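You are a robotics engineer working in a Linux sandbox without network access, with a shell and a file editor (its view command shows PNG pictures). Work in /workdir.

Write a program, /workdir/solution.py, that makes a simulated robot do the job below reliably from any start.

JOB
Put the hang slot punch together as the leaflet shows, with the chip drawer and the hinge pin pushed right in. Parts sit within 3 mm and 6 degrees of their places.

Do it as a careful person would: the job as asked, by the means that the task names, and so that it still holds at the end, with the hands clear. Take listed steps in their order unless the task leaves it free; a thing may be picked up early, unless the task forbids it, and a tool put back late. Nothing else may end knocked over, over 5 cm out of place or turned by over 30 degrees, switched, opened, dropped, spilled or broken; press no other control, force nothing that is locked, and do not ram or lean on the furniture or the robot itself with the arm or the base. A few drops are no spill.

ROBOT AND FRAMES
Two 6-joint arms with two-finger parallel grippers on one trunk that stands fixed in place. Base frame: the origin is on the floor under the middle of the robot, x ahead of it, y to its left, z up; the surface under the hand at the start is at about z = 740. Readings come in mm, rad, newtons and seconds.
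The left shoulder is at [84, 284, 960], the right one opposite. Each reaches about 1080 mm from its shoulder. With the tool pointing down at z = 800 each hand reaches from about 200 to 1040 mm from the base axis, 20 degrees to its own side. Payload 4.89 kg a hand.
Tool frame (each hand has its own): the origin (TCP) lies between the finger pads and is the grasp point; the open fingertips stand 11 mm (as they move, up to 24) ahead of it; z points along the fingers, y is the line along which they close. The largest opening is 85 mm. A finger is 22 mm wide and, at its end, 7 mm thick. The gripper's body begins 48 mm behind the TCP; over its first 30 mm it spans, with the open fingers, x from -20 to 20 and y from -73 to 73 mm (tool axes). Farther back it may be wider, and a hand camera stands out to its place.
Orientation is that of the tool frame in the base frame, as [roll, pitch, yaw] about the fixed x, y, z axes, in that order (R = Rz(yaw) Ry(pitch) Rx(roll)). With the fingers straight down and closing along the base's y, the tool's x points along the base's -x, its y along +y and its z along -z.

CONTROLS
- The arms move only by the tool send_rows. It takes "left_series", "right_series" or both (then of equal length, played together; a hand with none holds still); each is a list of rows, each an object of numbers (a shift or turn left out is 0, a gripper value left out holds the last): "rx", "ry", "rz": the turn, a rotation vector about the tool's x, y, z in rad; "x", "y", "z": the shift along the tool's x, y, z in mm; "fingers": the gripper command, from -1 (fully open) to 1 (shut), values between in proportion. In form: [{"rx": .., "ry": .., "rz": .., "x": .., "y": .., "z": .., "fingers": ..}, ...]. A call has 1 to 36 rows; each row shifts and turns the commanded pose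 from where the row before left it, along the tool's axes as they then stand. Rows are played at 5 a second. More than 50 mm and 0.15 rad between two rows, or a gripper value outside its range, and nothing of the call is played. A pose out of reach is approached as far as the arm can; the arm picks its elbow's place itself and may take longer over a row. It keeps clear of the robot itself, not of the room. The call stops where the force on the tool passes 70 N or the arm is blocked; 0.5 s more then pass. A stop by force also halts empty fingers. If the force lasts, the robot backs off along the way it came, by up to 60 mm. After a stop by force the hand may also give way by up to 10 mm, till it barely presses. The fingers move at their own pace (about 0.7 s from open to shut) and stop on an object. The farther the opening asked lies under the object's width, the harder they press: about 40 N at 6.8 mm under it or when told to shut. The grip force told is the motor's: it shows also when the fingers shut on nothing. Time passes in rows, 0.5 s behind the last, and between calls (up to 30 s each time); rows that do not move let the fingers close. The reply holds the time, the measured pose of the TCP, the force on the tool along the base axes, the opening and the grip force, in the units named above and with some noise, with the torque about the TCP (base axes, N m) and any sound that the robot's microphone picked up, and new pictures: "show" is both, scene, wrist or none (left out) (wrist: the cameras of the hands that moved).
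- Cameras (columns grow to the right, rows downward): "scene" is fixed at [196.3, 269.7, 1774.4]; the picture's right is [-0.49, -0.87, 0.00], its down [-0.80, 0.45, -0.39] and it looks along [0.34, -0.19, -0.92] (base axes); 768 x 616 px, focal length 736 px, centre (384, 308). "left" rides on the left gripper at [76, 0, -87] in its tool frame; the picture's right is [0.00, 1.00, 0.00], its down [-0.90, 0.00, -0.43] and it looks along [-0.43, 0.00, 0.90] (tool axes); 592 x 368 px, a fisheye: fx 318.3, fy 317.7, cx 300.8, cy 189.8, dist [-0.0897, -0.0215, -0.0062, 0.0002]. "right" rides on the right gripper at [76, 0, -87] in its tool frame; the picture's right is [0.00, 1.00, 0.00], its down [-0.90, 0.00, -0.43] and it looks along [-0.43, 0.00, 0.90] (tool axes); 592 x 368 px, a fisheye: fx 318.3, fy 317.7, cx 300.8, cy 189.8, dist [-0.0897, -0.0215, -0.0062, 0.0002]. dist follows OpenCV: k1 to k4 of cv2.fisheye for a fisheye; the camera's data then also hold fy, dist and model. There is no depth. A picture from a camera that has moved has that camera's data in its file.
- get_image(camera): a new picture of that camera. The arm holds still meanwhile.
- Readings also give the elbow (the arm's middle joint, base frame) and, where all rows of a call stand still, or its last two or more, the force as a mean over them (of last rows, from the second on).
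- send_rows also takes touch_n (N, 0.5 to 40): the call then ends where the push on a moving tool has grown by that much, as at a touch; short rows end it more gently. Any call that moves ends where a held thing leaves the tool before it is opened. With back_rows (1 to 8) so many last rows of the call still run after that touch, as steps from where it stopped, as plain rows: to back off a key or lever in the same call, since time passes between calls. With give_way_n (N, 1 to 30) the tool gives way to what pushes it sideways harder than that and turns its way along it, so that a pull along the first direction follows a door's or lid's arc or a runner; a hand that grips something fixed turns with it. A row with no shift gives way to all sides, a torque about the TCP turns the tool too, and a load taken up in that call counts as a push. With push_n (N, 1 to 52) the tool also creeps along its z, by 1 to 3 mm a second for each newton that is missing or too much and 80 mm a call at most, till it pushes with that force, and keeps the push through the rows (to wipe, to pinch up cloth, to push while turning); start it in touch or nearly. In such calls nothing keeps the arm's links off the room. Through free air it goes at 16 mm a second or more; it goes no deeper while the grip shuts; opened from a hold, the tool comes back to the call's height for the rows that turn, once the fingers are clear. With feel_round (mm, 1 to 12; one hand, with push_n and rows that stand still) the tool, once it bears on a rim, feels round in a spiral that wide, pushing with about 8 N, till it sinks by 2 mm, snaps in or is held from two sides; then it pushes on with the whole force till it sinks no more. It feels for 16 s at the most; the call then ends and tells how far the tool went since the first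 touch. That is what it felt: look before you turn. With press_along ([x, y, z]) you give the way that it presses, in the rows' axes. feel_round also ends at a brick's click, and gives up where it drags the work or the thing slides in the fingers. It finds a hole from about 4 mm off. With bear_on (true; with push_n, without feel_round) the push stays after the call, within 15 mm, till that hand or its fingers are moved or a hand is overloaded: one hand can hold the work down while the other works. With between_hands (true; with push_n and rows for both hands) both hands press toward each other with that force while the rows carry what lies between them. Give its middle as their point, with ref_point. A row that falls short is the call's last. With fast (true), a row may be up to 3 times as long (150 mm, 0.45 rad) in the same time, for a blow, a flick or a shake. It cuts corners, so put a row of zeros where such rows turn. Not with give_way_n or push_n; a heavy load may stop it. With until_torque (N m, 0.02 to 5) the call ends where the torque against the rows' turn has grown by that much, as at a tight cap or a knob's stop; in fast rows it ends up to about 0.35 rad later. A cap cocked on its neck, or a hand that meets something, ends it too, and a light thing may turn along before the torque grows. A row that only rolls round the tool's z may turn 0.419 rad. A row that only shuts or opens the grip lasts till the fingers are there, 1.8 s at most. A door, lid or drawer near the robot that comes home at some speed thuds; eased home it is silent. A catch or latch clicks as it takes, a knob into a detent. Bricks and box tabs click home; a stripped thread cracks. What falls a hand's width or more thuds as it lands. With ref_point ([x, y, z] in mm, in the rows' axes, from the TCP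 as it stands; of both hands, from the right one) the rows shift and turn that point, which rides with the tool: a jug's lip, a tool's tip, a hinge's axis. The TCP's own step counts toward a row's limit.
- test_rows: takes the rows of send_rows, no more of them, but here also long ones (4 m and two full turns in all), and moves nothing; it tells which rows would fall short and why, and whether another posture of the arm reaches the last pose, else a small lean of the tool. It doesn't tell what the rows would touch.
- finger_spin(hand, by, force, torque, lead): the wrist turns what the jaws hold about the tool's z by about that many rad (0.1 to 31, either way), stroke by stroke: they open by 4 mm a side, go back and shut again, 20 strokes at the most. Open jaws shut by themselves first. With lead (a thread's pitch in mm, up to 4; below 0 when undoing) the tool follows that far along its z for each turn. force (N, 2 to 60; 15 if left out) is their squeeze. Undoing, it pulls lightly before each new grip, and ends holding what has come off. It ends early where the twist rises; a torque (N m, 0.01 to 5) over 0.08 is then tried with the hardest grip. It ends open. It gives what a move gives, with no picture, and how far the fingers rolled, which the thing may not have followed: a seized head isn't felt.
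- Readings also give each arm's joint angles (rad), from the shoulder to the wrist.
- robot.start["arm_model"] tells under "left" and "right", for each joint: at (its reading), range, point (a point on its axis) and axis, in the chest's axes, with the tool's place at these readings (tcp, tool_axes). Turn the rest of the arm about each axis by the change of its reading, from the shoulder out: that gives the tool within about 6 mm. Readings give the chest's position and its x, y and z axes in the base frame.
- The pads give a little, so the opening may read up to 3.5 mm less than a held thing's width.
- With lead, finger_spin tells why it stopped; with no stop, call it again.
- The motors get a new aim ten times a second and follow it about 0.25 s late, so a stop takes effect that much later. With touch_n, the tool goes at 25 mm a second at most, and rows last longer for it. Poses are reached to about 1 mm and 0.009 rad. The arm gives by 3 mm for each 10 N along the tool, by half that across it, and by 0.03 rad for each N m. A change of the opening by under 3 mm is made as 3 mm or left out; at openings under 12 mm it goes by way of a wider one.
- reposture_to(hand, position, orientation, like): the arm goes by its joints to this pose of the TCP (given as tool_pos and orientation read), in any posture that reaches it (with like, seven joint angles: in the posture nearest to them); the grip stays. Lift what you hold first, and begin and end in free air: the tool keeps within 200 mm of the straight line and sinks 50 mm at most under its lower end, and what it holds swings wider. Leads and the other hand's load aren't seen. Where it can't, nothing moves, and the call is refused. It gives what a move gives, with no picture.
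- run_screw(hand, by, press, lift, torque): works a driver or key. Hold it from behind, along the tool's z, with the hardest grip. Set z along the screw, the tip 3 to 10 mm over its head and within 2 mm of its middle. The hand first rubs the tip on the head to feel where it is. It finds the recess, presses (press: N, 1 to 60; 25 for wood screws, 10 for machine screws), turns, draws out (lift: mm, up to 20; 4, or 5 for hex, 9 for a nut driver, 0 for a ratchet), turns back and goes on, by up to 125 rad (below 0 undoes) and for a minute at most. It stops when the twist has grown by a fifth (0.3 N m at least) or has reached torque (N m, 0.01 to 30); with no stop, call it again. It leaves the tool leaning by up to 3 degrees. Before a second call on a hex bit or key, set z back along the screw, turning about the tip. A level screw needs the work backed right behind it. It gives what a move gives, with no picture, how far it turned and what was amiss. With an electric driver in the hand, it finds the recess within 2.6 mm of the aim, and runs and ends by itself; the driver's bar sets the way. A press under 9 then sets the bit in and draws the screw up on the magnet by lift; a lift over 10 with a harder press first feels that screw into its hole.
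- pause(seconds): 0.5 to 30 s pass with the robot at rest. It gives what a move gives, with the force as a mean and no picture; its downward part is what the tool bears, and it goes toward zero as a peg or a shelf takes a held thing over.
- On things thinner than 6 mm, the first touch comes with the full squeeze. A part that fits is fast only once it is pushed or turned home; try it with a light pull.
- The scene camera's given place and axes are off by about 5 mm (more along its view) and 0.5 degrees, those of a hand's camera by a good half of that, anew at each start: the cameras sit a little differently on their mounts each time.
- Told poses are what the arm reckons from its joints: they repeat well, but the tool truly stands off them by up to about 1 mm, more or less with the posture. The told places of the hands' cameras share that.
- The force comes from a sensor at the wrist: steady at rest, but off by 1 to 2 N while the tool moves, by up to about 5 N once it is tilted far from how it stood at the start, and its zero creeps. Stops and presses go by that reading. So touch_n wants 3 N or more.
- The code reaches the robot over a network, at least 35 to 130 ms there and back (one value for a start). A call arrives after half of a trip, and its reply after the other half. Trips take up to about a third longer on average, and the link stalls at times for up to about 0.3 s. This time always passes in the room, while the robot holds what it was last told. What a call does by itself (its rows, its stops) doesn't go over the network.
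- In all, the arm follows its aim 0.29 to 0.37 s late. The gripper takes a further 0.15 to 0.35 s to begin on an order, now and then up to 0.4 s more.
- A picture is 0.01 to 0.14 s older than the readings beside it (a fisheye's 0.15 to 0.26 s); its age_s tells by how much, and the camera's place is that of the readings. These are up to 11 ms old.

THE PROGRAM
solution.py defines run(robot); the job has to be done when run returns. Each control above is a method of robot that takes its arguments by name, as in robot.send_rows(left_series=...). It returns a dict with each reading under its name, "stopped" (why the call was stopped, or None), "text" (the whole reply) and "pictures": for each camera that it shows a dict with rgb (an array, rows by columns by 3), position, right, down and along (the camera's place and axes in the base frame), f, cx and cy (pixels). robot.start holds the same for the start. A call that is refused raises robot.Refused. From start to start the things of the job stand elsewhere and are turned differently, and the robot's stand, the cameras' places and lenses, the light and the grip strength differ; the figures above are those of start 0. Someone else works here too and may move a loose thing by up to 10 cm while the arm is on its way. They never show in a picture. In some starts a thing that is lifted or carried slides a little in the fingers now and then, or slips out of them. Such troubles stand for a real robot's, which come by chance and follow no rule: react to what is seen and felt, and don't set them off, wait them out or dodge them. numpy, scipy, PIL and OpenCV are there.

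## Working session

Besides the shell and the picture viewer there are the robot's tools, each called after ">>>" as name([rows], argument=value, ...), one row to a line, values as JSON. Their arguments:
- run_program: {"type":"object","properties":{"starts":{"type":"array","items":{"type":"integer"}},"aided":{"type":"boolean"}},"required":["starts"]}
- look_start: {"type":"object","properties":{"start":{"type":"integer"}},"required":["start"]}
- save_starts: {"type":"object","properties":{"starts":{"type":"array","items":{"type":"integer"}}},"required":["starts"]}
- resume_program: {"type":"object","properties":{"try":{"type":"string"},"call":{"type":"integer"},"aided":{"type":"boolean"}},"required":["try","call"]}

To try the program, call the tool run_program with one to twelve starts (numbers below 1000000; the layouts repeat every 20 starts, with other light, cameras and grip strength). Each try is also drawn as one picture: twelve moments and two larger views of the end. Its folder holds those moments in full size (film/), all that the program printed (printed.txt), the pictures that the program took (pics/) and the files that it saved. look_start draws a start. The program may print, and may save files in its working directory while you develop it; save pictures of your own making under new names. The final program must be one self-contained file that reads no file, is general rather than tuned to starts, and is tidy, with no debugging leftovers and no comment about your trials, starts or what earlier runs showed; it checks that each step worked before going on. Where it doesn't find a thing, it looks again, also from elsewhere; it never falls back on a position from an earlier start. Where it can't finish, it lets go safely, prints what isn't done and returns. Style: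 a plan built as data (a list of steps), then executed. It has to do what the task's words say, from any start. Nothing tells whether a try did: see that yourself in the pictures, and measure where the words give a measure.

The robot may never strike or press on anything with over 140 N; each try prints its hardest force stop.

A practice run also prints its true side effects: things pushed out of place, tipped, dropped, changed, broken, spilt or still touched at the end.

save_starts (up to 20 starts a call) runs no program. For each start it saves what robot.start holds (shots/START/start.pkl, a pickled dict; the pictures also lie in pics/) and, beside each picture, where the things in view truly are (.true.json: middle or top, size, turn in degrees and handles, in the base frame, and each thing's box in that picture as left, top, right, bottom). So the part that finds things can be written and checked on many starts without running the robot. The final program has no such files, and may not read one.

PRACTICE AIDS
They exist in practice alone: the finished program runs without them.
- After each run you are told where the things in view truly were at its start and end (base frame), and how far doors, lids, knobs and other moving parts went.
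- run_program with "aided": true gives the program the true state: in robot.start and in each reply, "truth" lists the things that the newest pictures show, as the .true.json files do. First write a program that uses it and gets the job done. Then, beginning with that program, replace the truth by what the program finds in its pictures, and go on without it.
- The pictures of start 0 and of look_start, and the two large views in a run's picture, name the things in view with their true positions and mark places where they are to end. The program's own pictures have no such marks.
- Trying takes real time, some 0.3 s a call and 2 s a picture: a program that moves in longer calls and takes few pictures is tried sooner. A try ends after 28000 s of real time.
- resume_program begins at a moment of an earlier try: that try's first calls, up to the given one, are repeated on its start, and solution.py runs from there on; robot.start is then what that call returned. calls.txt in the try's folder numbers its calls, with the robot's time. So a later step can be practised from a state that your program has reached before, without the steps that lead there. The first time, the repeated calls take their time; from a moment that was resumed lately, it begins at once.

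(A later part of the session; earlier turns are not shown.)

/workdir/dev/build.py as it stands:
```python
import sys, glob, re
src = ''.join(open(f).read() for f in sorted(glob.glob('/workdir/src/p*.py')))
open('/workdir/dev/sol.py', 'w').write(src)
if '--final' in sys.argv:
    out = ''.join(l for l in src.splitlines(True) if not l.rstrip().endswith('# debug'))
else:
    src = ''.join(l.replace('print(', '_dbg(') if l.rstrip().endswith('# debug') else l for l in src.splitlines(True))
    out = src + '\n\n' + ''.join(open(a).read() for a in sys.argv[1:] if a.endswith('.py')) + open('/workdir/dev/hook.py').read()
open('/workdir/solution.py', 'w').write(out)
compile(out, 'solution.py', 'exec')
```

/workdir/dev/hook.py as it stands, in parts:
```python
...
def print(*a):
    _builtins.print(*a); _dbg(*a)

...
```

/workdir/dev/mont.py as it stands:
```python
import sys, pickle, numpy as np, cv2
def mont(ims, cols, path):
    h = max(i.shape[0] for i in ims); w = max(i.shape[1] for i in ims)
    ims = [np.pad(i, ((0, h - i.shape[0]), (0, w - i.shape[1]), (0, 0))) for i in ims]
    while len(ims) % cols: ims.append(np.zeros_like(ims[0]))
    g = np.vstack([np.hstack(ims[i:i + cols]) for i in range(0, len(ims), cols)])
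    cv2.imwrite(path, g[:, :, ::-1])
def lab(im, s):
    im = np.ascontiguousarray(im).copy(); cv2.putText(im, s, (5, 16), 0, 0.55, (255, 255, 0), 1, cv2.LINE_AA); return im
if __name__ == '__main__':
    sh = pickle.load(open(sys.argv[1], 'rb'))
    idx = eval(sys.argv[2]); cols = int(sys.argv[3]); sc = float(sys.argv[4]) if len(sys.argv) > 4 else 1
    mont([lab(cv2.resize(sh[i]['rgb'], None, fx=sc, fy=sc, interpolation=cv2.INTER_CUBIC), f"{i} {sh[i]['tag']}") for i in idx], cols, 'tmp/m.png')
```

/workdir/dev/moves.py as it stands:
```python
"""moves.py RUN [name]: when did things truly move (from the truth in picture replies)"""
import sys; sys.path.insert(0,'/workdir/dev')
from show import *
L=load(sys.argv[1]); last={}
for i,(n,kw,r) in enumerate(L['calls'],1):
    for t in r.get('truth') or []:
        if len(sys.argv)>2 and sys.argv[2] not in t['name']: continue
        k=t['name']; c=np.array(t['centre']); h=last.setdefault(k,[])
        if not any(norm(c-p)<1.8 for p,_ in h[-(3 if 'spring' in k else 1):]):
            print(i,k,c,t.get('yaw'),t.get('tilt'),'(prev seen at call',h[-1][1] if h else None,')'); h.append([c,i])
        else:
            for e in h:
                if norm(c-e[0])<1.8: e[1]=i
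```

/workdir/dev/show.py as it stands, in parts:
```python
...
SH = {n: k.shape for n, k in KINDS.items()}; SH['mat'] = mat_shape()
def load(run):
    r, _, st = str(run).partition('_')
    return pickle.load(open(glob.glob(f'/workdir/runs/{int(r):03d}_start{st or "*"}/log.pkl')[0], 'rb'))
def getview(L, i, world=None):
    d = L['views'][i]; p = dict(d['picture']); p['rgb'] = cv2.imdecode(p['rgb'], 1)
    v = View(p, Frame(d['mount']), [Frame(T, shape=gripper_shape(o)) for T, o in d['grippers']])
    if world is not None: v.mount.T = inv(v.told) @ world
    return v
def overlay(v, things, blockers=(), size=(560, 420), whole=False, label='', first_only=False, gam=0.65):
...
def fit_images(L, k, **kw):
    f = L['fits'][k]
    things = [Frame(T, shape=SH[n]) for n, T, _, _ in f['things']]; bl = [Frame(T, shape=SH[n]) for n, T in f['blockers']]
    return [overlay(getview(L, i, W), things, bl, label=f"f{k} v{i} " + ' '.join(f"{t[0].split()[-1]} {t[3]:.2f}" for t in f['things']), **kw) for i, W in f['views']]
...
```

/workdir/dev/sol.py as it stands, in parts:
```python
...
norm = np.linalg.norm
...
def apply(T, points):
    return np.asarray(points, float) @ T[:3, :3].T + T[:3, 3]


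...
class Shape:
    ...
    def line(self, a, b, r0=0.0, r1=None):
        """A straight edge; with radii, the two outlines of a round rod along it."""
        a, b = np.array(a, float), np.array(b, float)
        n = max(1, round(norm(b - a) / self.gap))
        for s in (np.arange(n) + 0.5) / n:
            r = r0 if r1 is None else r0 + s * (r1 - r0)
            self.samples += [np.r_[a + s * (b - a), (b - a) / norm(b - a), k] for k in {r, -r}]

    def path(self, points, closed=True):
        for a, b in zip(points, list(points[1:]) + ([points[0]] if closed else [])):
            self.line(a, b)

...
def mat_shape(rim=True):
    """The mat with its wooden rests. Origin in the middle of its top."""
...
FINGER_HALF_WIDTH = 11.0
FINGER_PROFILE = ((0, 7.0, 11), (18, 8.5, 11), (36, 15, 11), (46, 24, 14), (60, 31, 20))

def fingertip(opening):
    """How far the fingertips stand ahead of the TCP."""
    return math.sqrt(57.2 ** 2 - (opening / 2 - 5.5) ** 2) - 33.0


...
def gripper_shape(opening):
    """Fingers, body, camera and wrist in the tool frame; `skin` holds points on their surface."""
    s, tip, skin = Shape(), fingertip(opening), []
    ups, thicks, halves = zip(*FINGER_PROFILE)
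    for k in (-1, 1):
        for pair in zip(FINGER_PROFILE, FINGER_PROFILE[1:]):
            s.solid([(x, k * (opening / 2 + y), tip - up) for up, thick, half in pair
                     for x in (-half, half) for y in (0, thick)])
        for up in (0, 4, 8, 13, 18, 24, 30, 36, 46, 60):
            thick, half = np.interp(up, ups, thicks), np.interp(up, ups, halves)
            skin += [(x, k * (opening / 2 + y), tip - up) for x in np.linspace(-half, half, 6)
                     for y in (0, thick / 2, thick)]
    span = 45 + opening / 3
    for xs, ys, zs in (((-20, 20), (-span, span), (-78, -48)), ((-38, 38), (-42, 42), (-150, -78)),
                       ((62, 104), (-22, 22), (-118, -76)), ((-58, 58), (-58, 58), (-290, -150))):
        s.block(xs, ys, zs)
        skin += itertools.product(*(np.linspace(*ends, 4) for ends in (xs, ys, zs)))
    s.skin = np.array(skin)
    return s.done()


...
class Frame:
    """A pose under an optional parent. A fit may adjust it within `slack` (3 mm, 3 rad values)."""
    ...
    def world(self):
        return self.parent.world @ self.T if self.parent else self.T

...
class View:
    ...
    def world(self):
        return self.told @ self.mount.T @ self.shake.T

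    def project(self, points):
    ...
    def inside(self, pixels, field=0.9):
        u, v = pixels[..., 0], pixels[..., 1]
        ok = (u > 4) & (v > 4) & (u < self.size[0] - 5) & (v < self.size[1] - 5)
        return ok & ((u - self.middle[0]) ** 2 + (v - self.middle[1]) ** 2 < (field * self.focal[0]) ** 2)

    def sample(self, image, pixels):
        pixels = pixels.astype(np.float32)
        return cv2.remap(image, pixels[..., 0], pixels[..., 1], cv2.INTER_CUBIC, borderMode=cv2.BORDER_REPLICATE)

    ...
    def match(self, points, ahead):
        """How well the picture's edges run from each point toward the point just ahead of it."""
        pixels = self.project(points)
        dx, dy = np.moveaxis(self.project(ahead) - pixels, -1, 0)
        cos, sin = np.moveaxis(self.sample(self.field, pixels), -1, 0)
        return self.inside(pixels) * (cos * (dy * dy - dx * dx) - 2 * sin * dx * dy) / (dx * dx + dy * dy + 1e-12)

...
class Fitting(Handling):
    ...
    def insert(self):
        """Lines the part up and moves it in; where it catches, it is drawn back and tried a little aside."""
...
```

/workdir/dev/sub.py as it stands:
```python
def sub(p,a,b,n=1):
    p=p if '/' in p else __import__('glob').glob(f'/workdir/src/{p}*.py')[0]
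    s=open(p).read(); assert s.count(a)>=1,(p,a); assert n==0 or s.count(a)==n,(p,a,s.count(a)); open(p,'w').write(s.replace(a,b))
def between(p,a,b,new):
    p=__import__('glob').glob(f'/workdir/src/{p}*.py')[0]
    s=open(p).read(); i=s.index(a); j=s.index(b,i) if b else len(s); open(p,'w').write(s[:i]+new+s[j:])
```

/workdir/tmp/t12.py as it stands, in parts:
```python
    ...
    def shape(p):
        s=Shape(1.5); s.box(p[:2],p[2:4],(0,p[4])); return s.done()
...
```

```bash
cd /workdir && cat dev/calls.py; python3 - <<'EOF'
import sys; sys.path.insert(0,'/workdir/dev')
from show import *
L=load('16_120')
for i in list(range(83,88))+list(range(106,110))+list(range(127,131))+list(range(153,159)):
    n,kw,r=L['calls'][i-1]
    if n=='send_rows': print(i,n,{k:(len(v) if isinstance(v,list) else v) for k,v in kw.items()},r['right_tool_pos'],r['right_wrist_force'],r['right_moment'],r['right_grip_width'],(r['stopped'] or '')[:90])
    else: print(i,n)
print([ (v['call'],i) for i,v in enumerate(L['views']) if 75<v['call']<160])
EOF
grep -E "mat|body" runs/016_start120/debug.txt | head -5 | cut -c1-200; python3 dev/moves.py 16_120 drawer | head
```

```text
import sys, pickle, glob, numpy as np
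np.set_printoptions(suppress=True, linewidth=200)
r, _, st = sys.argv[1].partition('_')
L=pickle.load(open(glob.glob(f'/workdir/runs/{int(r):03d}_start{st or "*"}/log.pkl')[0],'rb'))
a,b=int(sys.argv[2]),int(sys.argv[3])
for i,(n,kw,r) in enumerate(L['calls'],1):
    if a<=i<=b:
        if n=='get_image': print(i,'img',kw.get('camera')); continue
        arms=[k[:-7] for k in kw if k.endswith('_series')] or [kw.get('hand','left')]
        for arm in arms:
            rows=kw.get(arm+'_series',[])
            print(i,arm[0],len(rows),{k:v for k,v in kw.items() if not k.endswith('_series')},'t',r['t'],r[arm+'_tool_pos'],r[arm+'_orientation'],'F',r[arm+'_wrist_force'],'w',r[arm+'_grip_width'],r[arm+'_grip_force'],'| oF',r[('left' if arm=='right' else 'right')+'_wrist_force'],(r['stopped'] or '')[:110])
83 send_rows {'right_series': 17} [500.3, -74.6, 813.7] [-0.2, 0.5, -0.5] [-0.07, -0.01, 0.0] 30.1 
84 get_image
85 send_rows {'right_series': 9, 'touch_n': 8} [500.3, -78.3, 779.1] [0.1, 0.0, 3.0] [-0.08, 0.0, -0.02] 30.1 
86 send_rows {'right_series': 5, 'touch_n': 8} [500.5, -78.3, 778.5] [0.2, 0.2, 0.5] [-0.06, 0.07, -0.01] 30.1 stopped in row 4 (right hand): the force on the tool changed by as much as was asked; the 
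87 send_rows {'right_series': 5} [499.7, -74.1, 820.1] [-0.2, 0.4, 0.1] [-0.04, -0.01, -0.02] 30.1 
106 get_image
107 send_rows {'right_series': 9, 'touch_n': 8} [500.2, -77.7, 779.2] [-1.0, -0.4, 2.4] [-0.01, -0.1, 0.0] 29.5 
108 send_rows {'right_series': 5, 'touch_n': 8} [500.4, -77.4, 778.1] [-0.3, 0.6, 0.4] [-0.07, 0.01, 0.0] 29.5 stopped in row 4 (right hand): the force on the tool changed by as much as was asked; the 
109 send_rows {'right_series': 5} [499.9, -73.4, 820.0] [-0.1, -0.4, -0.5] [0.06, 0.0, -0.01] 29.5 
127 get_image
128 send_rows {'right_series': 9, 'touch_n': 8} [501.0, -69.6, 779.7] [-0.8, 1.1, 0.9] [-0.07, -0.08, 0.03] 30.1 
129 send_rows {'right_series': 5, 'touch_n': 8} [501.3, -70.1, 778.2] [-0.6, 1.0, 0.6] [-0.07, -0.08, 0.02] 30.1 stopped in row 5 (right hand): the force on the tool changed by as much as was asked; the 
130 send_rows {'right_series': 5} [501.6, -53.5, 816.6] [-0.1, 1.0, 0.0] [-0.11, -0.01, -0.03] 30.1 
153 get_image
154 send_rows {'right_series': 9, 'touch_n': 8} [500.4, -133.1, 778.4] [-0.1, 0.3, 0.1] [-0.04, 0.0, 0.0] 57.2 
155 send_rows {'right_series': 4, 'touch_n': 8} [500.4, -133.8, 772.9] [0.1, 0.5, 0.4] [-0.07, 0.03, -0.01] 57.2 
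156 send_rows {'right_series': 2} [500.4, -133.8, 772.9] [0.0, 0.3, 0.1] [-0.04, 0.02, 0.0] 57.2 
157 send_rows {'right_series': 2} [499.4, -134.0, 771.9] [-0.5, 0.1, 0.8] [-0.01, -0.05, 0.01] 57.2 
158 send_rows {'right_series': 1} [499.4, -134.0, 772.1] [-0.3, 0.1, 1.2] [-0.01, 0.02, 0.0] 37.3 
[(78, 25), (81, 26), (84, 27), (90, 28), (93, 29), (96, 30), (99, 31), (106, 32), (112, 33), (115, 34), (118, 35), (121, 36), (127, 37), (133, 38), (136, 39), (139, 40), (142, 41), (153, 42)]
[6] body [568.  78. 746.] [572.849  86.636 746.      0.      0.     -0.003] 0.8
[18] mount left [-0.9153  1.3501 -2.8748 -0.0028 -0.0042 -0.002 ] body [574.045  84.629 745.621   0.001   0.     -0.002] [0.77 0.79 0.8  0.71]
[31] mount right [-1.2234  3.2114 -0.816  -0.002   0.0036  0.0035] body [572.722  84.082 746.05    0.001  -0.001  -0.002] [0.64 0.75 0.69 0.65]
[56] mat [531.17   83.674 745.409   0.001   0.001  -0.001] [0.61 0.78 0.72 0.78 0.7  0.41 0.56 0.81] 0.65
[164]   measure [0.73 0.67] slip [-1.316  0.657 -0.012  0.006 -0.007  0.009] body [0.83 0.68] [573.049  83.653 746.299  -0.001   0.002  -0.003]
1 chip drawer [ 408. -100.  754.] 89.0 0 (prev seen at call None )
66 chip drawer [ 415. -101.  755.] 88.0 0 (prev seen at call 65 )
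67 chip drawer [ 465. -113.  754.] 90.0 0 (prev seen at call 66 )
68 chip drawer [ 501. -121.  754.] 89.0 0 (prev seen at call 67 )
159 chip drawer [554. -11. 786.] -91.0 2 (prev seen at call 158 )
160 chip drawer [554. -11. 760.] -91.0 2 (prev seen at call 159 )
165 chip drawer [555.  -9. 757.] -90.0 1 (prev seen at call 164 )
173 chip drawer [554.   0. 757.] -90.0 1 (prev seen at call 172 )
174 chip drawer [554.   8. 757.] -90.0 1 (prev seen at call 173 )
175 chip drawer [554.  14. 757.] -90.0 1 (prev seen at call 174 )
```

```bash
cd /workdir && export OMP_NUM_THREADS=1 OPENBLAS_NUM_THREADS=1 && python3 - <<'EOF'
import sys; sys.path.insert(0,'/workdir/dev')
from show import *
L=load('16_120')
ks=[k for k,f in enumerate(L['fits']) if [i for i,_ in f['views']]==[25,26,27]]
f=L['fits'][ks[-1]]
things=[Frame(T,shape=SH[n]) for n,T,_,_ in f['things']]+[Frame(T,shape=mat_shape(rim=False)) for n,T in f['blockers'] if n=='mat']
ims=[]
for i,W in f['views']:
    v=getview(L,i,W)
    ims.append(overlay(v,things,[],size=(640,480),first_only=True,label=f'v{i}'))
    ims.append(overlay(v,[],[],size=(640,480),label=f'v{i}'))
mont(ims,2,'/workdir/tmp/m.png')
EOF
```

```text
(no output)
```

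View /workdir/tmp/m.png

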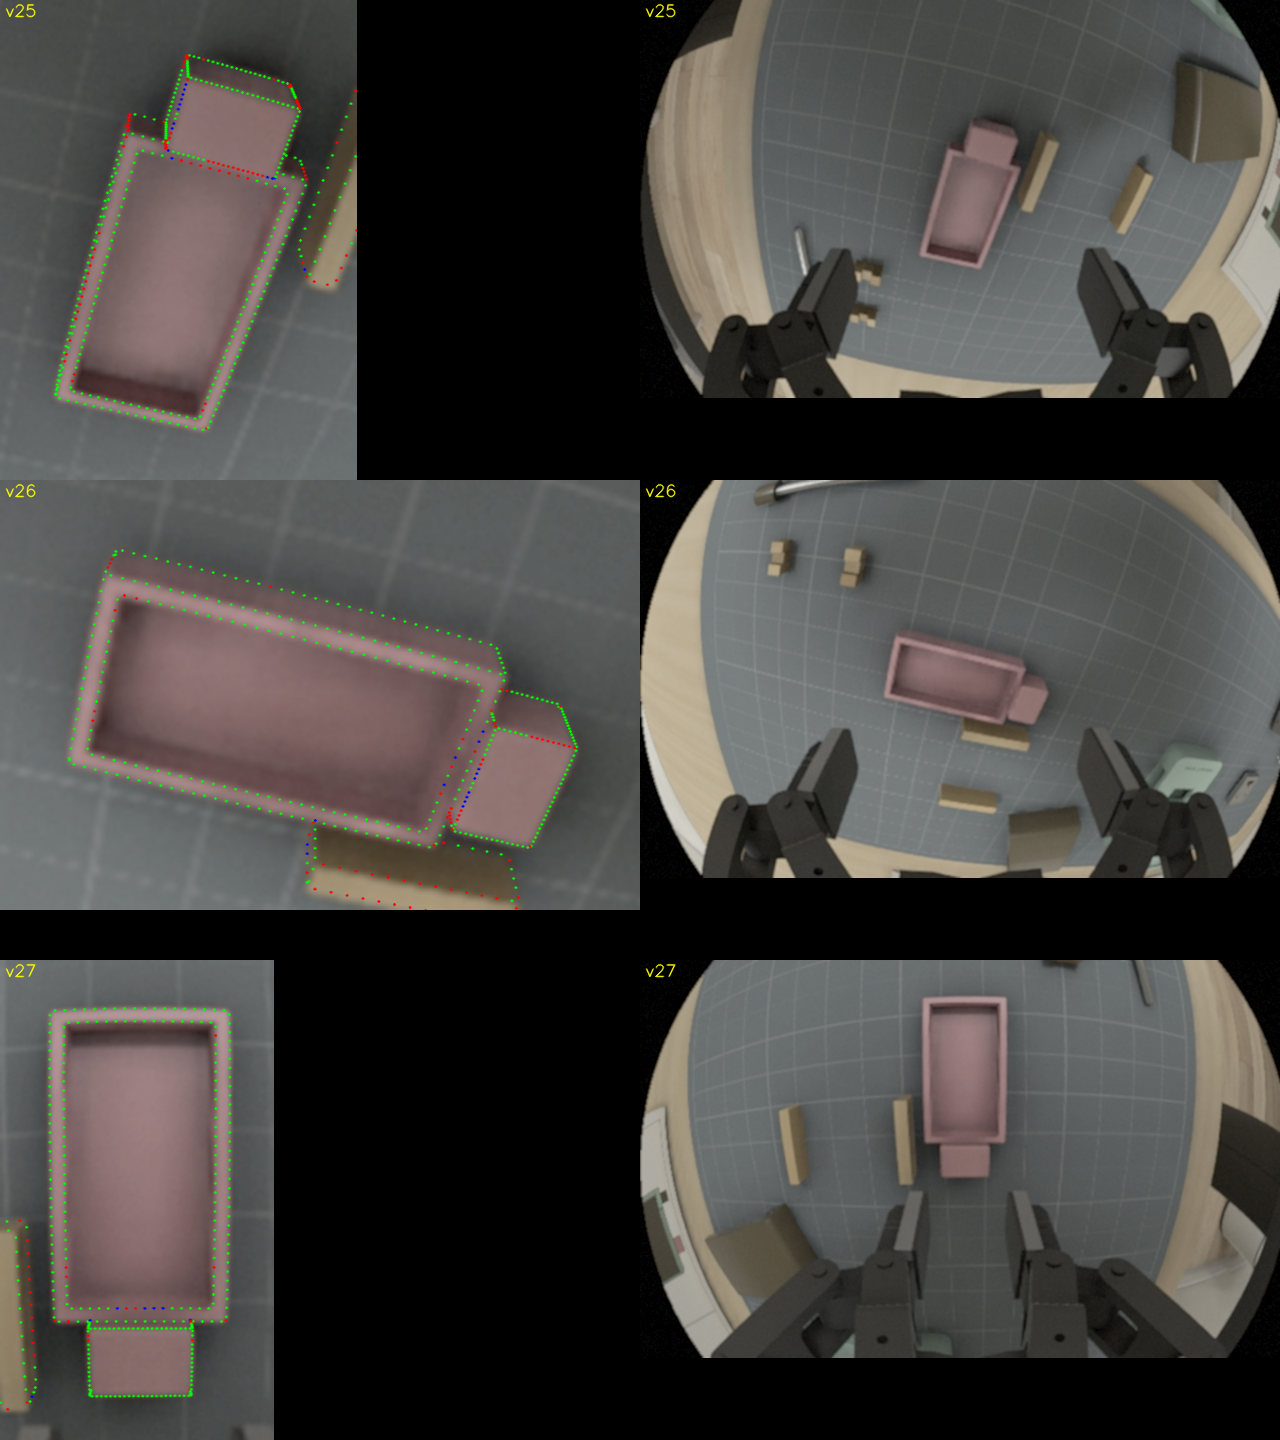

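```bash
cd /workdir && export OMP_NUM_THREADS=1 OPENBLAS_NUM_THREADS=1 && cat > tmp/t56.py <<'EOF'
import sys; sys.path.insert(0,'/workdir/dev')
from show import *
c=[]
for run in ('16_120','16_121','16_125'):
    L=load(run)
    for i,d in enumerate(L['views']):
        v=getview(L,i); eye=v.world[:3,3]
        for T,o in d['grippers']:
            tip=apply(T,(0,0,fingertip(o)-15)); r=tip-eye
            if norm(T[:3,3]-eye)>130 and norm(r)<300 and v.inside(v.project(tip),0.6) and r@v.world[:3,2]>0:
                c.append((abs(r@T[:3,1])/norm(r)+0.3*abs(r@T[:3,2])/norm(r),run,i,T,o,v))
c.sort(key=lambda a:a[0]); ims=[]; seen=set()
for s,run,i,T,o,v in c:
    if (run,o//8) in seen: continue
    seen.add((run,o//8))
    tip=fingertip(o); P=v.project(apply(T,(0,0,tip-22))); lo=np.maximum(P-(70,55),0).astype(int); sc=5
    im=v.rgb[lo[1]:lo[1]+110,lo[0]:lo[0]+140]; im=(255*(cv2.resize(im,None,fx=sc,fy=sc,interpolation=cv2.INTER_CUBIC)/255.)**0.5).astype(np.uint8)
    for k in (-1,1):
        for xs in (-1,1):
            pts=[(xs*h,k*(o/2+t),tip-u) for u,t,h in FINGER_PROFILE]; pts=[(xs*11,k*o/2,tip)]+pts
            q=(v.project(apply(T,pts))-lo+0.5)*sc
            cv2.polylines(im,[np.int32(q)],False,(255,0,0) if xs>0 else (0,255,0),1,cv2.LINE_AA)
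    ims.append(lab(im,f'{run} v{i} o{o} {s:.2f}'))
    if len(ims)==4: break
mont(ims,2,'/workdir/tmp/m.png')
EOF
python3 tmp/t56.py
```

```text
(no output)
```

View /workdir/tmp/m.png

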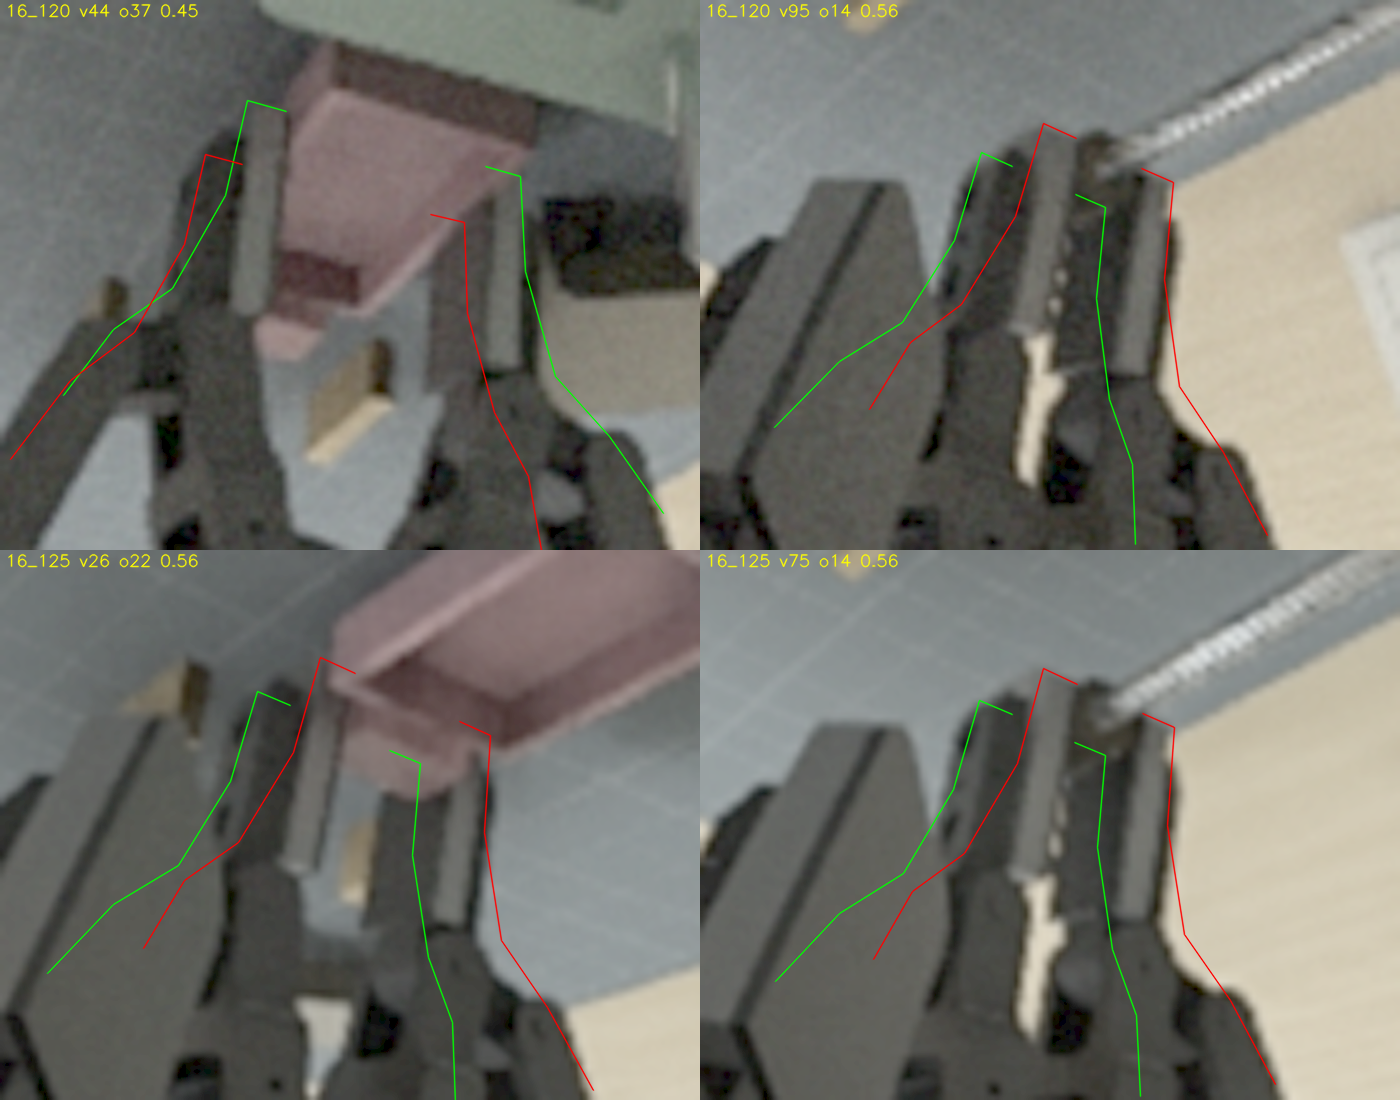

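```bash
cd /workdir && export OMP_NUM_THREADS=1 OPENBLAS_NUM_THREADS=1 && cat > tmp/t57.py <<'EOF'
"""space carving of one finger from pictures: share of views in which a voxel is NOT dark"""
import sys; sys.path.insert(0,'/workdir/dev')
from show import *
import glob
xs,ys,us=np.arange(-14,14.1,1),np.arange(-2,26.1,0.5),np.arange(-3,46.1,0.5)
G=np.stack(np.meshgrid(xs,ys,us,indexing='ij'),-1)
light=np.zeros(G.shape[:3]); n=np.zeros(G.shape[:3]); cnt=0
for run in ('16_120','16_121','16_123','16_125','16_126','16_127','16_130','16_131','15_115','15_117','15_118'):
    L=load(run)
    worlds={i:W for f in L['fits'] for i,W in f['views']}
    for i,d in enumerate(L['views']):
        if i not in worlds or i<12: continue
        v=getview(L,i,worlds[i]); eye=v.world[:3,3]
        g=v.rgb.astype(np.float32).mean(2); 
        for T,o in d['grippers']:
            tip=apply(T,(0,0,fingertip(o)-15)); r=tip-eye
            if norm(T[:3,3]-eye)>130 and norm(r)<300 and v.inside(v.project(tip),0.6) and r@v.world[:3,2]>0:
                cnt+=1
                ref=np.median(v.sample(g,v.project(apply(T,[[(0,k*(o/2+8),fingertip(o)-u) for k in (-1,1)] for u in (40,44,48)]))))
                for k in (-1,1):
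                    P=np.stack([G[...,0],k*(o/2+G[...,1]),fingertip(o)-G[...,2]],-1)
                    px=v.project(apply(T,P)).reshape(len(xs),-1,2)
                    light+=(v.sample(g,px)>ref*1.9).reshape(light.shape); n+=1
print(cnt); S=light/n; np.save('/workdir/tmp/carve.npy',S)
ims=[]
for sl,name in ((S[14],'x0'),(S[9],'x-5'),(S[19],'x5'),(S[5],'x-9'),(S[23],'x9')):
    im=cv2.resize(np.uint8(255*np.sqrt(sl.T[::-1]).clip(0,1)),None,fx=5,fy=5,interpolation=cv2.INTER_NEAREST); im=cv2.cvtColor(im,cv2.COLOR_GRAY2RGB)
    for y in (0,5,10,15,20): cv2.line(im,(int((y+2)*10+2),0),(int((y+2)*10+2),999),(255,0,0),1)
    for u in (0,10,20,30,40): cv2.line(im,(0,int((46-u)*10+2)),(999,int((46-u)*10+2)),(0,255,0),1)
    ims.append(lab(im,name))
mont(ims,5,'/workdir/tmp/m.png')
EOF
python3 tmp/t57.py
```

```text
197
```

View /workdir/tmp/m.png

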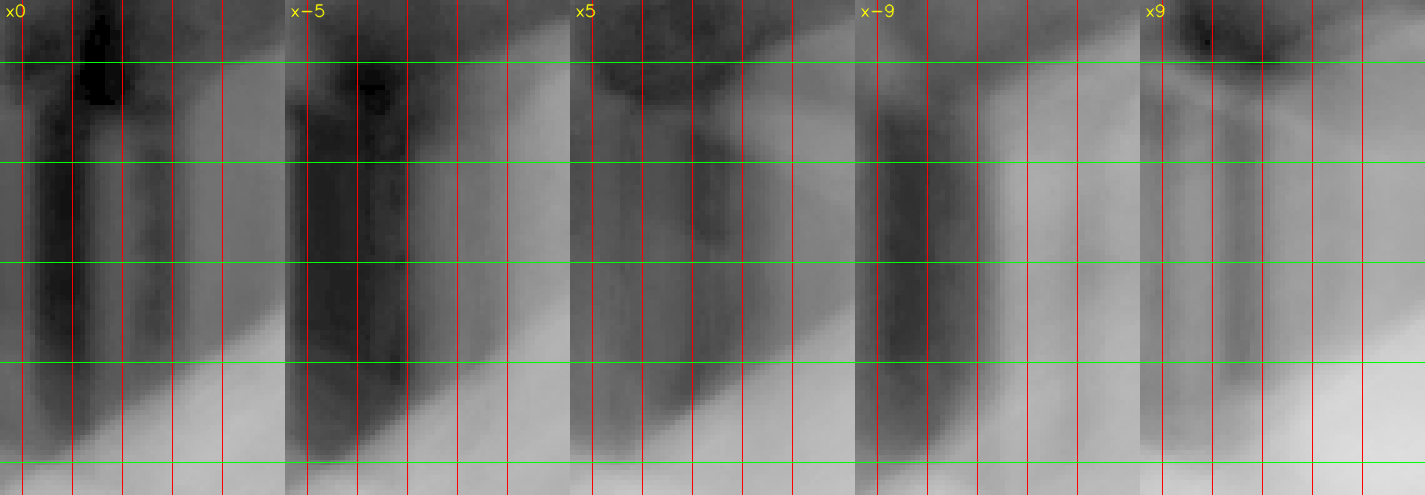

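```bash
cd /workdir && export OMP_NUM_THREADS=1 OPENBLAS_NUM_THREADS=1 && cat > tmp/e4.py <<'EOF'
import sys; sys.path.insert(0,'/workdir/dev')
from sub import *
sub('p2',"FINGER_PROFILE = ((0, 7.0, 11), (18, 8.5, 11), (36, 15, 11), (46, 24, 14), (60, 31, 20))",
 "FINGER_PROFILE = (      # how far up from the tip, how thick there, and half as wide\n    (0, 7, 11), (5, 7, 11), (6, 12.5, 11), (34, 13, 11), (46, 24, 14), (60, 31, 20))")
sub('p2',"for up in (0, 4, 8, 13, 18, 24, 30, 36, 46, 60):","for up in (0, 3, 6, 11, 16, 22, 28, 34, 46, 60):")
EOF
python3 tmp/e4.py; python3 dev/build.py; python3 tmp/t56.py; cp tmp/m.png tmp/m1.png
python3 - <<'EOF'
import sys; sys.path.insert(0,'/workdir/dev')
from show import *
L=load('16_122'); ims=[]
for call in (344,391,463,605,778,1009):
    idx=[i for i,v in enumerate(L['views']) if v['call']<=call][-2:]
    ks=[k for k,f in enumerate(L['fits']) if [i for i,_ in f['views']]==idx and 'spring' in f['things'][0][0]]
    ims+=fit_images(L,ks[-1],size=(330,330))
mont(ims,4,'/workdir/tmp/m.png')
EOF
```

```text
(no output)
```

View /workdir/tmp/m1.png

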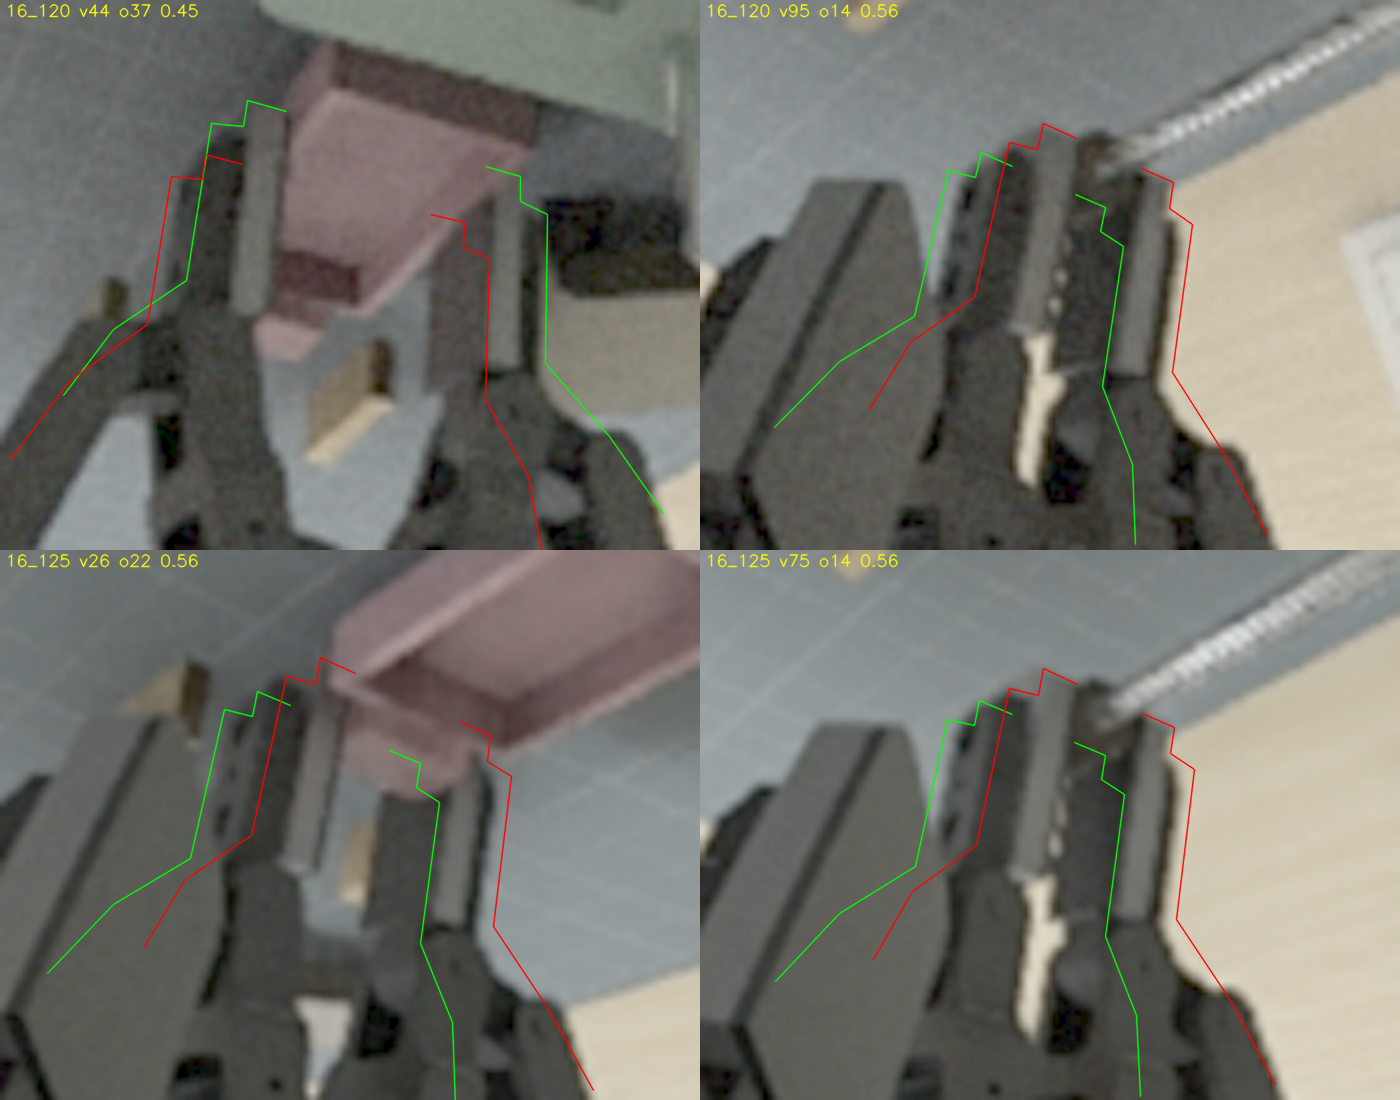

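View /workdir/tmp/m.png

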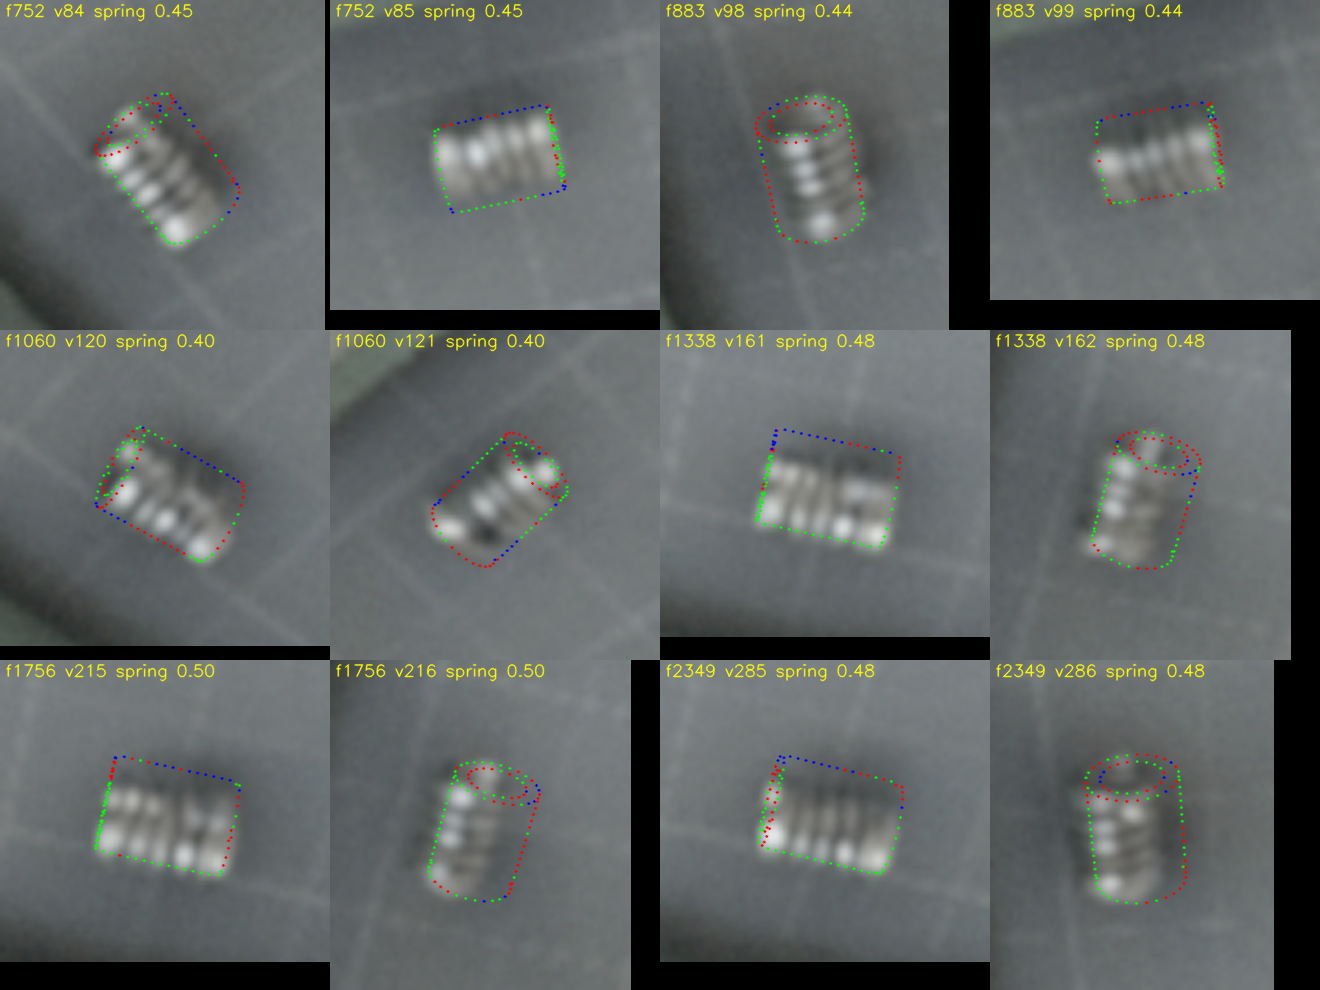

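```bash
cd /workdir && export OMP_NUM_THREADS=1 OPENBLAS_NUM_THREADS=1 && cat > tmp/t58.py <<'EOF'
"""true/false close-look scores per kind from debug logs"""
import sys,re,glob,pickle,numpy as np,collections
R=collections.defaultdict(list)
for d in sorted(sum((glob.glob(f'/workdir/runs/{int(a):03d}_start*') for a in sys.argv[1:]),[])):
    L=pickle.load(open(d+'/log.pkl','rb'))
    for line in open(d+'/debug.txt'):
        m=re.match(r'\[(\d+)\] found (\D+) \[(.*?)\] \[(.*?)\].* (\S+)$',line)
        if not m: continue
        call,name,c,sc=int(m[1]),m[2],np.array(m[3].split(),float),float(m[5])
        truth=[t for v in [v for v in L['views'] if v['call']<=call][-2:] for t in v['truth'] or [] if t['name']==name]
        dist=min([np.linalg.norm(c-t['centre']) for t in truth],default=99)
        R[name,dist<4.5,c[2]>775].append((sc,d[-7:].replace('start','').replace('tart','').replace('art','')+':'+str(call)))
for k in sorted(R):
    v=sorted(R[k]); 
    print(k,len(v),' '.join(f'{s}' + (f'({t})' if (s<0.5 if k[1] else s>0.38) else '') for s,t in (v[:16] if k[1] else v[::-1][:12])))
EOF
python3 tmp/t58.py 15 16; python3 tmp/t58.py 13 | grep spring
```

```text
('chip drawer', np.False_, np.False_) 3 0.32 0.28 0.27
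('chip drawer', np.True_, np.False_) 31 0.61 0.68 0.72 0.74 0.74 0.75 0.75 0.75 0.75 0.76 0.76 0.77 0.78 0.78 0.78 0.78
('die plate', np.False_, np.True_) 1 0.39(119:152)
('die plate', np.True_, np.False_) 29 0.59 0.63 0.63 0.63 0.64 0.65 0.66 0.66 0.66 0.67 0.67 0.67 0.67 0.67 0.69 0.69
('die plate', np.True_, np.True_) 1 0.69
('guide block', np.True_, np.False_) 26 0.6 0.68 0.68 0.69 0.69 0.69 0.7 0.71 0.72 0.72 0.72 0.73 0.73 0.73 0.74 0.75
('hinge pin', np.False_, np.False_) 2 0.61(129:322) 0.1
('hinge pin', np.True_, np.False_) 31 0.43(119:419) 0.48(129:312) 0.49(119:431) 0.5 0.5 0.52 0.52 0.56 0.57 0.59 0.6 0.61 0.61 0.62 0.63 0.64
('punch head', np.True_, np.False_) 27 0.58 0.58 0.6 0.6 0.62 0.62 0.63 0.64 0.65 0.65 0.66 0.67 0.67 0.68 0.69 0.69
('return spring', np.False_, np.False_) 18 0.1 0.09 0.09 0.08 0.07 0.07 0.06 0.06 0.05 0.04 0.04 0.04
('return spring', np.False_, np.True_) 29 0.35 0.34 0.33 0.32 0.32 0.31 0.31 0.3 0.3 0.29 0.29 0.28
('return spring', np.True_, np.False_) 67 0.32(122:524) 0.32(122:720) 0.37(122:593) 0.39(122:463) 0.41(122:650) 0.42(122:63) 0.43(122:344) 0.43(122:924) 0.44(122:391) 0.45(122:308) 0.45(122:605) 0.46(122:778) 0.47(122:1009) 0.49(112:214) 0.52 0.52
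('slot punch lever', np.True_, np.False_) 30 0.52 0.56 0.57 0.57 0.59 0.61 0.62 0.62 0.63 0.63 0.64 0.65 0.65 0.65 0.66 0.67
('return spring', np.False_, np.False_) 34 0.13 0.11 0.1 0.1 0.1 0.09 0.09 0.09 0.09 0.09 0.09 0.09
('return spring', np.False_, np.True_) 44 0.33 0.32 0.32 0.32 0.32 0.31 0.3 0.3 0.3 0.3 0.3 0.3
('return spring', np.True_, np.False_) 32 0.4(88:460) 0.47(88:274) 0.5 0.54 0.55 0.55 0.56 0.56 0.57 0.58 0.59 0.59 0.6 0.6 0.61 0.62
```

```bash
cd /workdir && export OMP_NUM_THREADS=1 OPENBLAS_NUM_THREADS=1 && awk '/== hinge pin/{p=1} p' runs/016_start129/debug.txt | grep -v push | cut -c1-200 | head -24; python3 dev/moves.py 16_129 pin | head -5; python3 - <<'EOF'
import sys; sys.path.insert(0,'/workdir/dev')
from show import *
L=load('16_129'); ims=[]
for call in (312,322):
    idx=[i for i,v in enumerate(L['views']) if v['call']<=call][-2:]
    ks=[k for k,f in enumerate(L['fits']) if [i for i,_ in f['views']]==idx and 'pin' in f['things'][0][0]]
    ims+=fit_images(L,ks[-1],size=(500,420))
    ks=[k for k,f in enumerate(L['fits']) if [i for i,_ in f['views']][:2]==idx and len(f['views'])==3]
    if ks: ims+=fit_images(L,ks[-1],size=(500,420))[2:]
mont(ims,3,'/workdir/tmp/m.png')
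EOF
```

```text
[305] == hinge pin
[312] found hinge pin [ 287.5 -327.7  747.7] [ 0.186 -0.065  0.98 ] 134 [0.64 0.53] 0.48
[318]        hinge pin [ 313. -308.  746.] 0.12 [ 288. -328.  751.] 0.39 cover 0.66
[318]        hinge pin [ 269. -346.  746.] 0.09 [ 288. -329.  750.] 0.52 cover 0.64
[318]        hinge pin [ 477. -250.  746.] 0.026 [ 472. -247.  751.] 0.11 cover 0.0
[318]    likely [([288.0, -329.0, 750.0], 0.36), ([472.0, -247.0, 751.0], 0.06)]
[322] found hinge pin [ 288.3 -323.6  752.5] [ 0.414 -0.223  0.882] 144 [0.68 0.68] 0.61
[325]    grasp cost 6.5
[327] pick right [ 316.4 -289.9  779.9] [-0.21  0.06  0.  ] 46 (0, -10, 0) 33.6 moved [ 0.6 -0.3 -0.5] [0.67 0.67 0.23]
[327] hinge pin: the hinge pin has moved
[327] == hinge pin
[334] found hinge pin [ 288.1 -328.6  750.5] [ 0.191 -0.058  0.98 ] 133 [0.66 0.57] 0.59
[335]    grasp cost 26.6
[337] pick right [ 321.2 -299.6  772.9] [-0.07  0.14  0.  ] 43 (0, -10, 0) 33.6 moved [-0.1  0.1 -0.1] [0.65 0.57 0.5 ]
[342] grip 14.0 24.0 [0.2 0.1 0.4] [ 0.023 -0.    -0.123  0.    -0.    -0.   ]
[348]   measure [0.55 0.56] slip [ 0.702 -0.385  0.763  0.001  0.008 -0.005] body [0.74 0.73] [473.739  37.774 745.37    0.     -0.      0.008]
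[351]   off [-1.606  2.721 -3.727 -0.007 -0.001 -0.   ] left [-0.623  0.573 -0.294  0.007 -0.    -0.008]
[353]   measure [0.52 0.52] slip [ 0.653 -0.102 -0.259  0.    -0.009 -0.001] body [0.69 0.78] [473.697  38.127 745.392   0.001  -0.001   0.007]
[355]   off [ 0.566 -0.881 -0.06   0.003 -0.     0.006] left [-0.345  0.262 -0.797  0.006  0.004 -0.006]
[358]   gap 78.9 force [0.5 0.1 0.3] [ 0.3 -0.9  0.4] free
[359]   gap 70.7 force [0.4 0.5 0.2] [ 0.  -0.9  0.7] free
[360]   gap 8.5 force [-0.3 -0.1  0.8] [-0.2 -1.   0.3] free
[379]   track hinge pin [0.67 0.33 0.24 0.22 0.15 0.12] [ 0.085 -0.284 -0.055  0.    -0.     0.   ]
[379]   inspect hinge pin 0.67 [0.05 0.32] [0.284 0.101 0.   ] [0.59 0.66] [475.48   41.755 745.874   0.001  -0.001   0.003]
1 hinge pin [ 289. -330.  751.] 43.0 3 (prev seen at call None )
343 hinge pin [521. -60. 836.] -89.0 11 (prev seen at call 342 )
344 hinge pin [521. -60. 810.] -89.0 11 (prev seen at call 343 )
349 hinge pin [521. -57. 807.] -90.0 11 (prev seen at call 348 )
350 hinge pin [520. -57. 805.] -90.0 11 (prev seen at call 349 )
```

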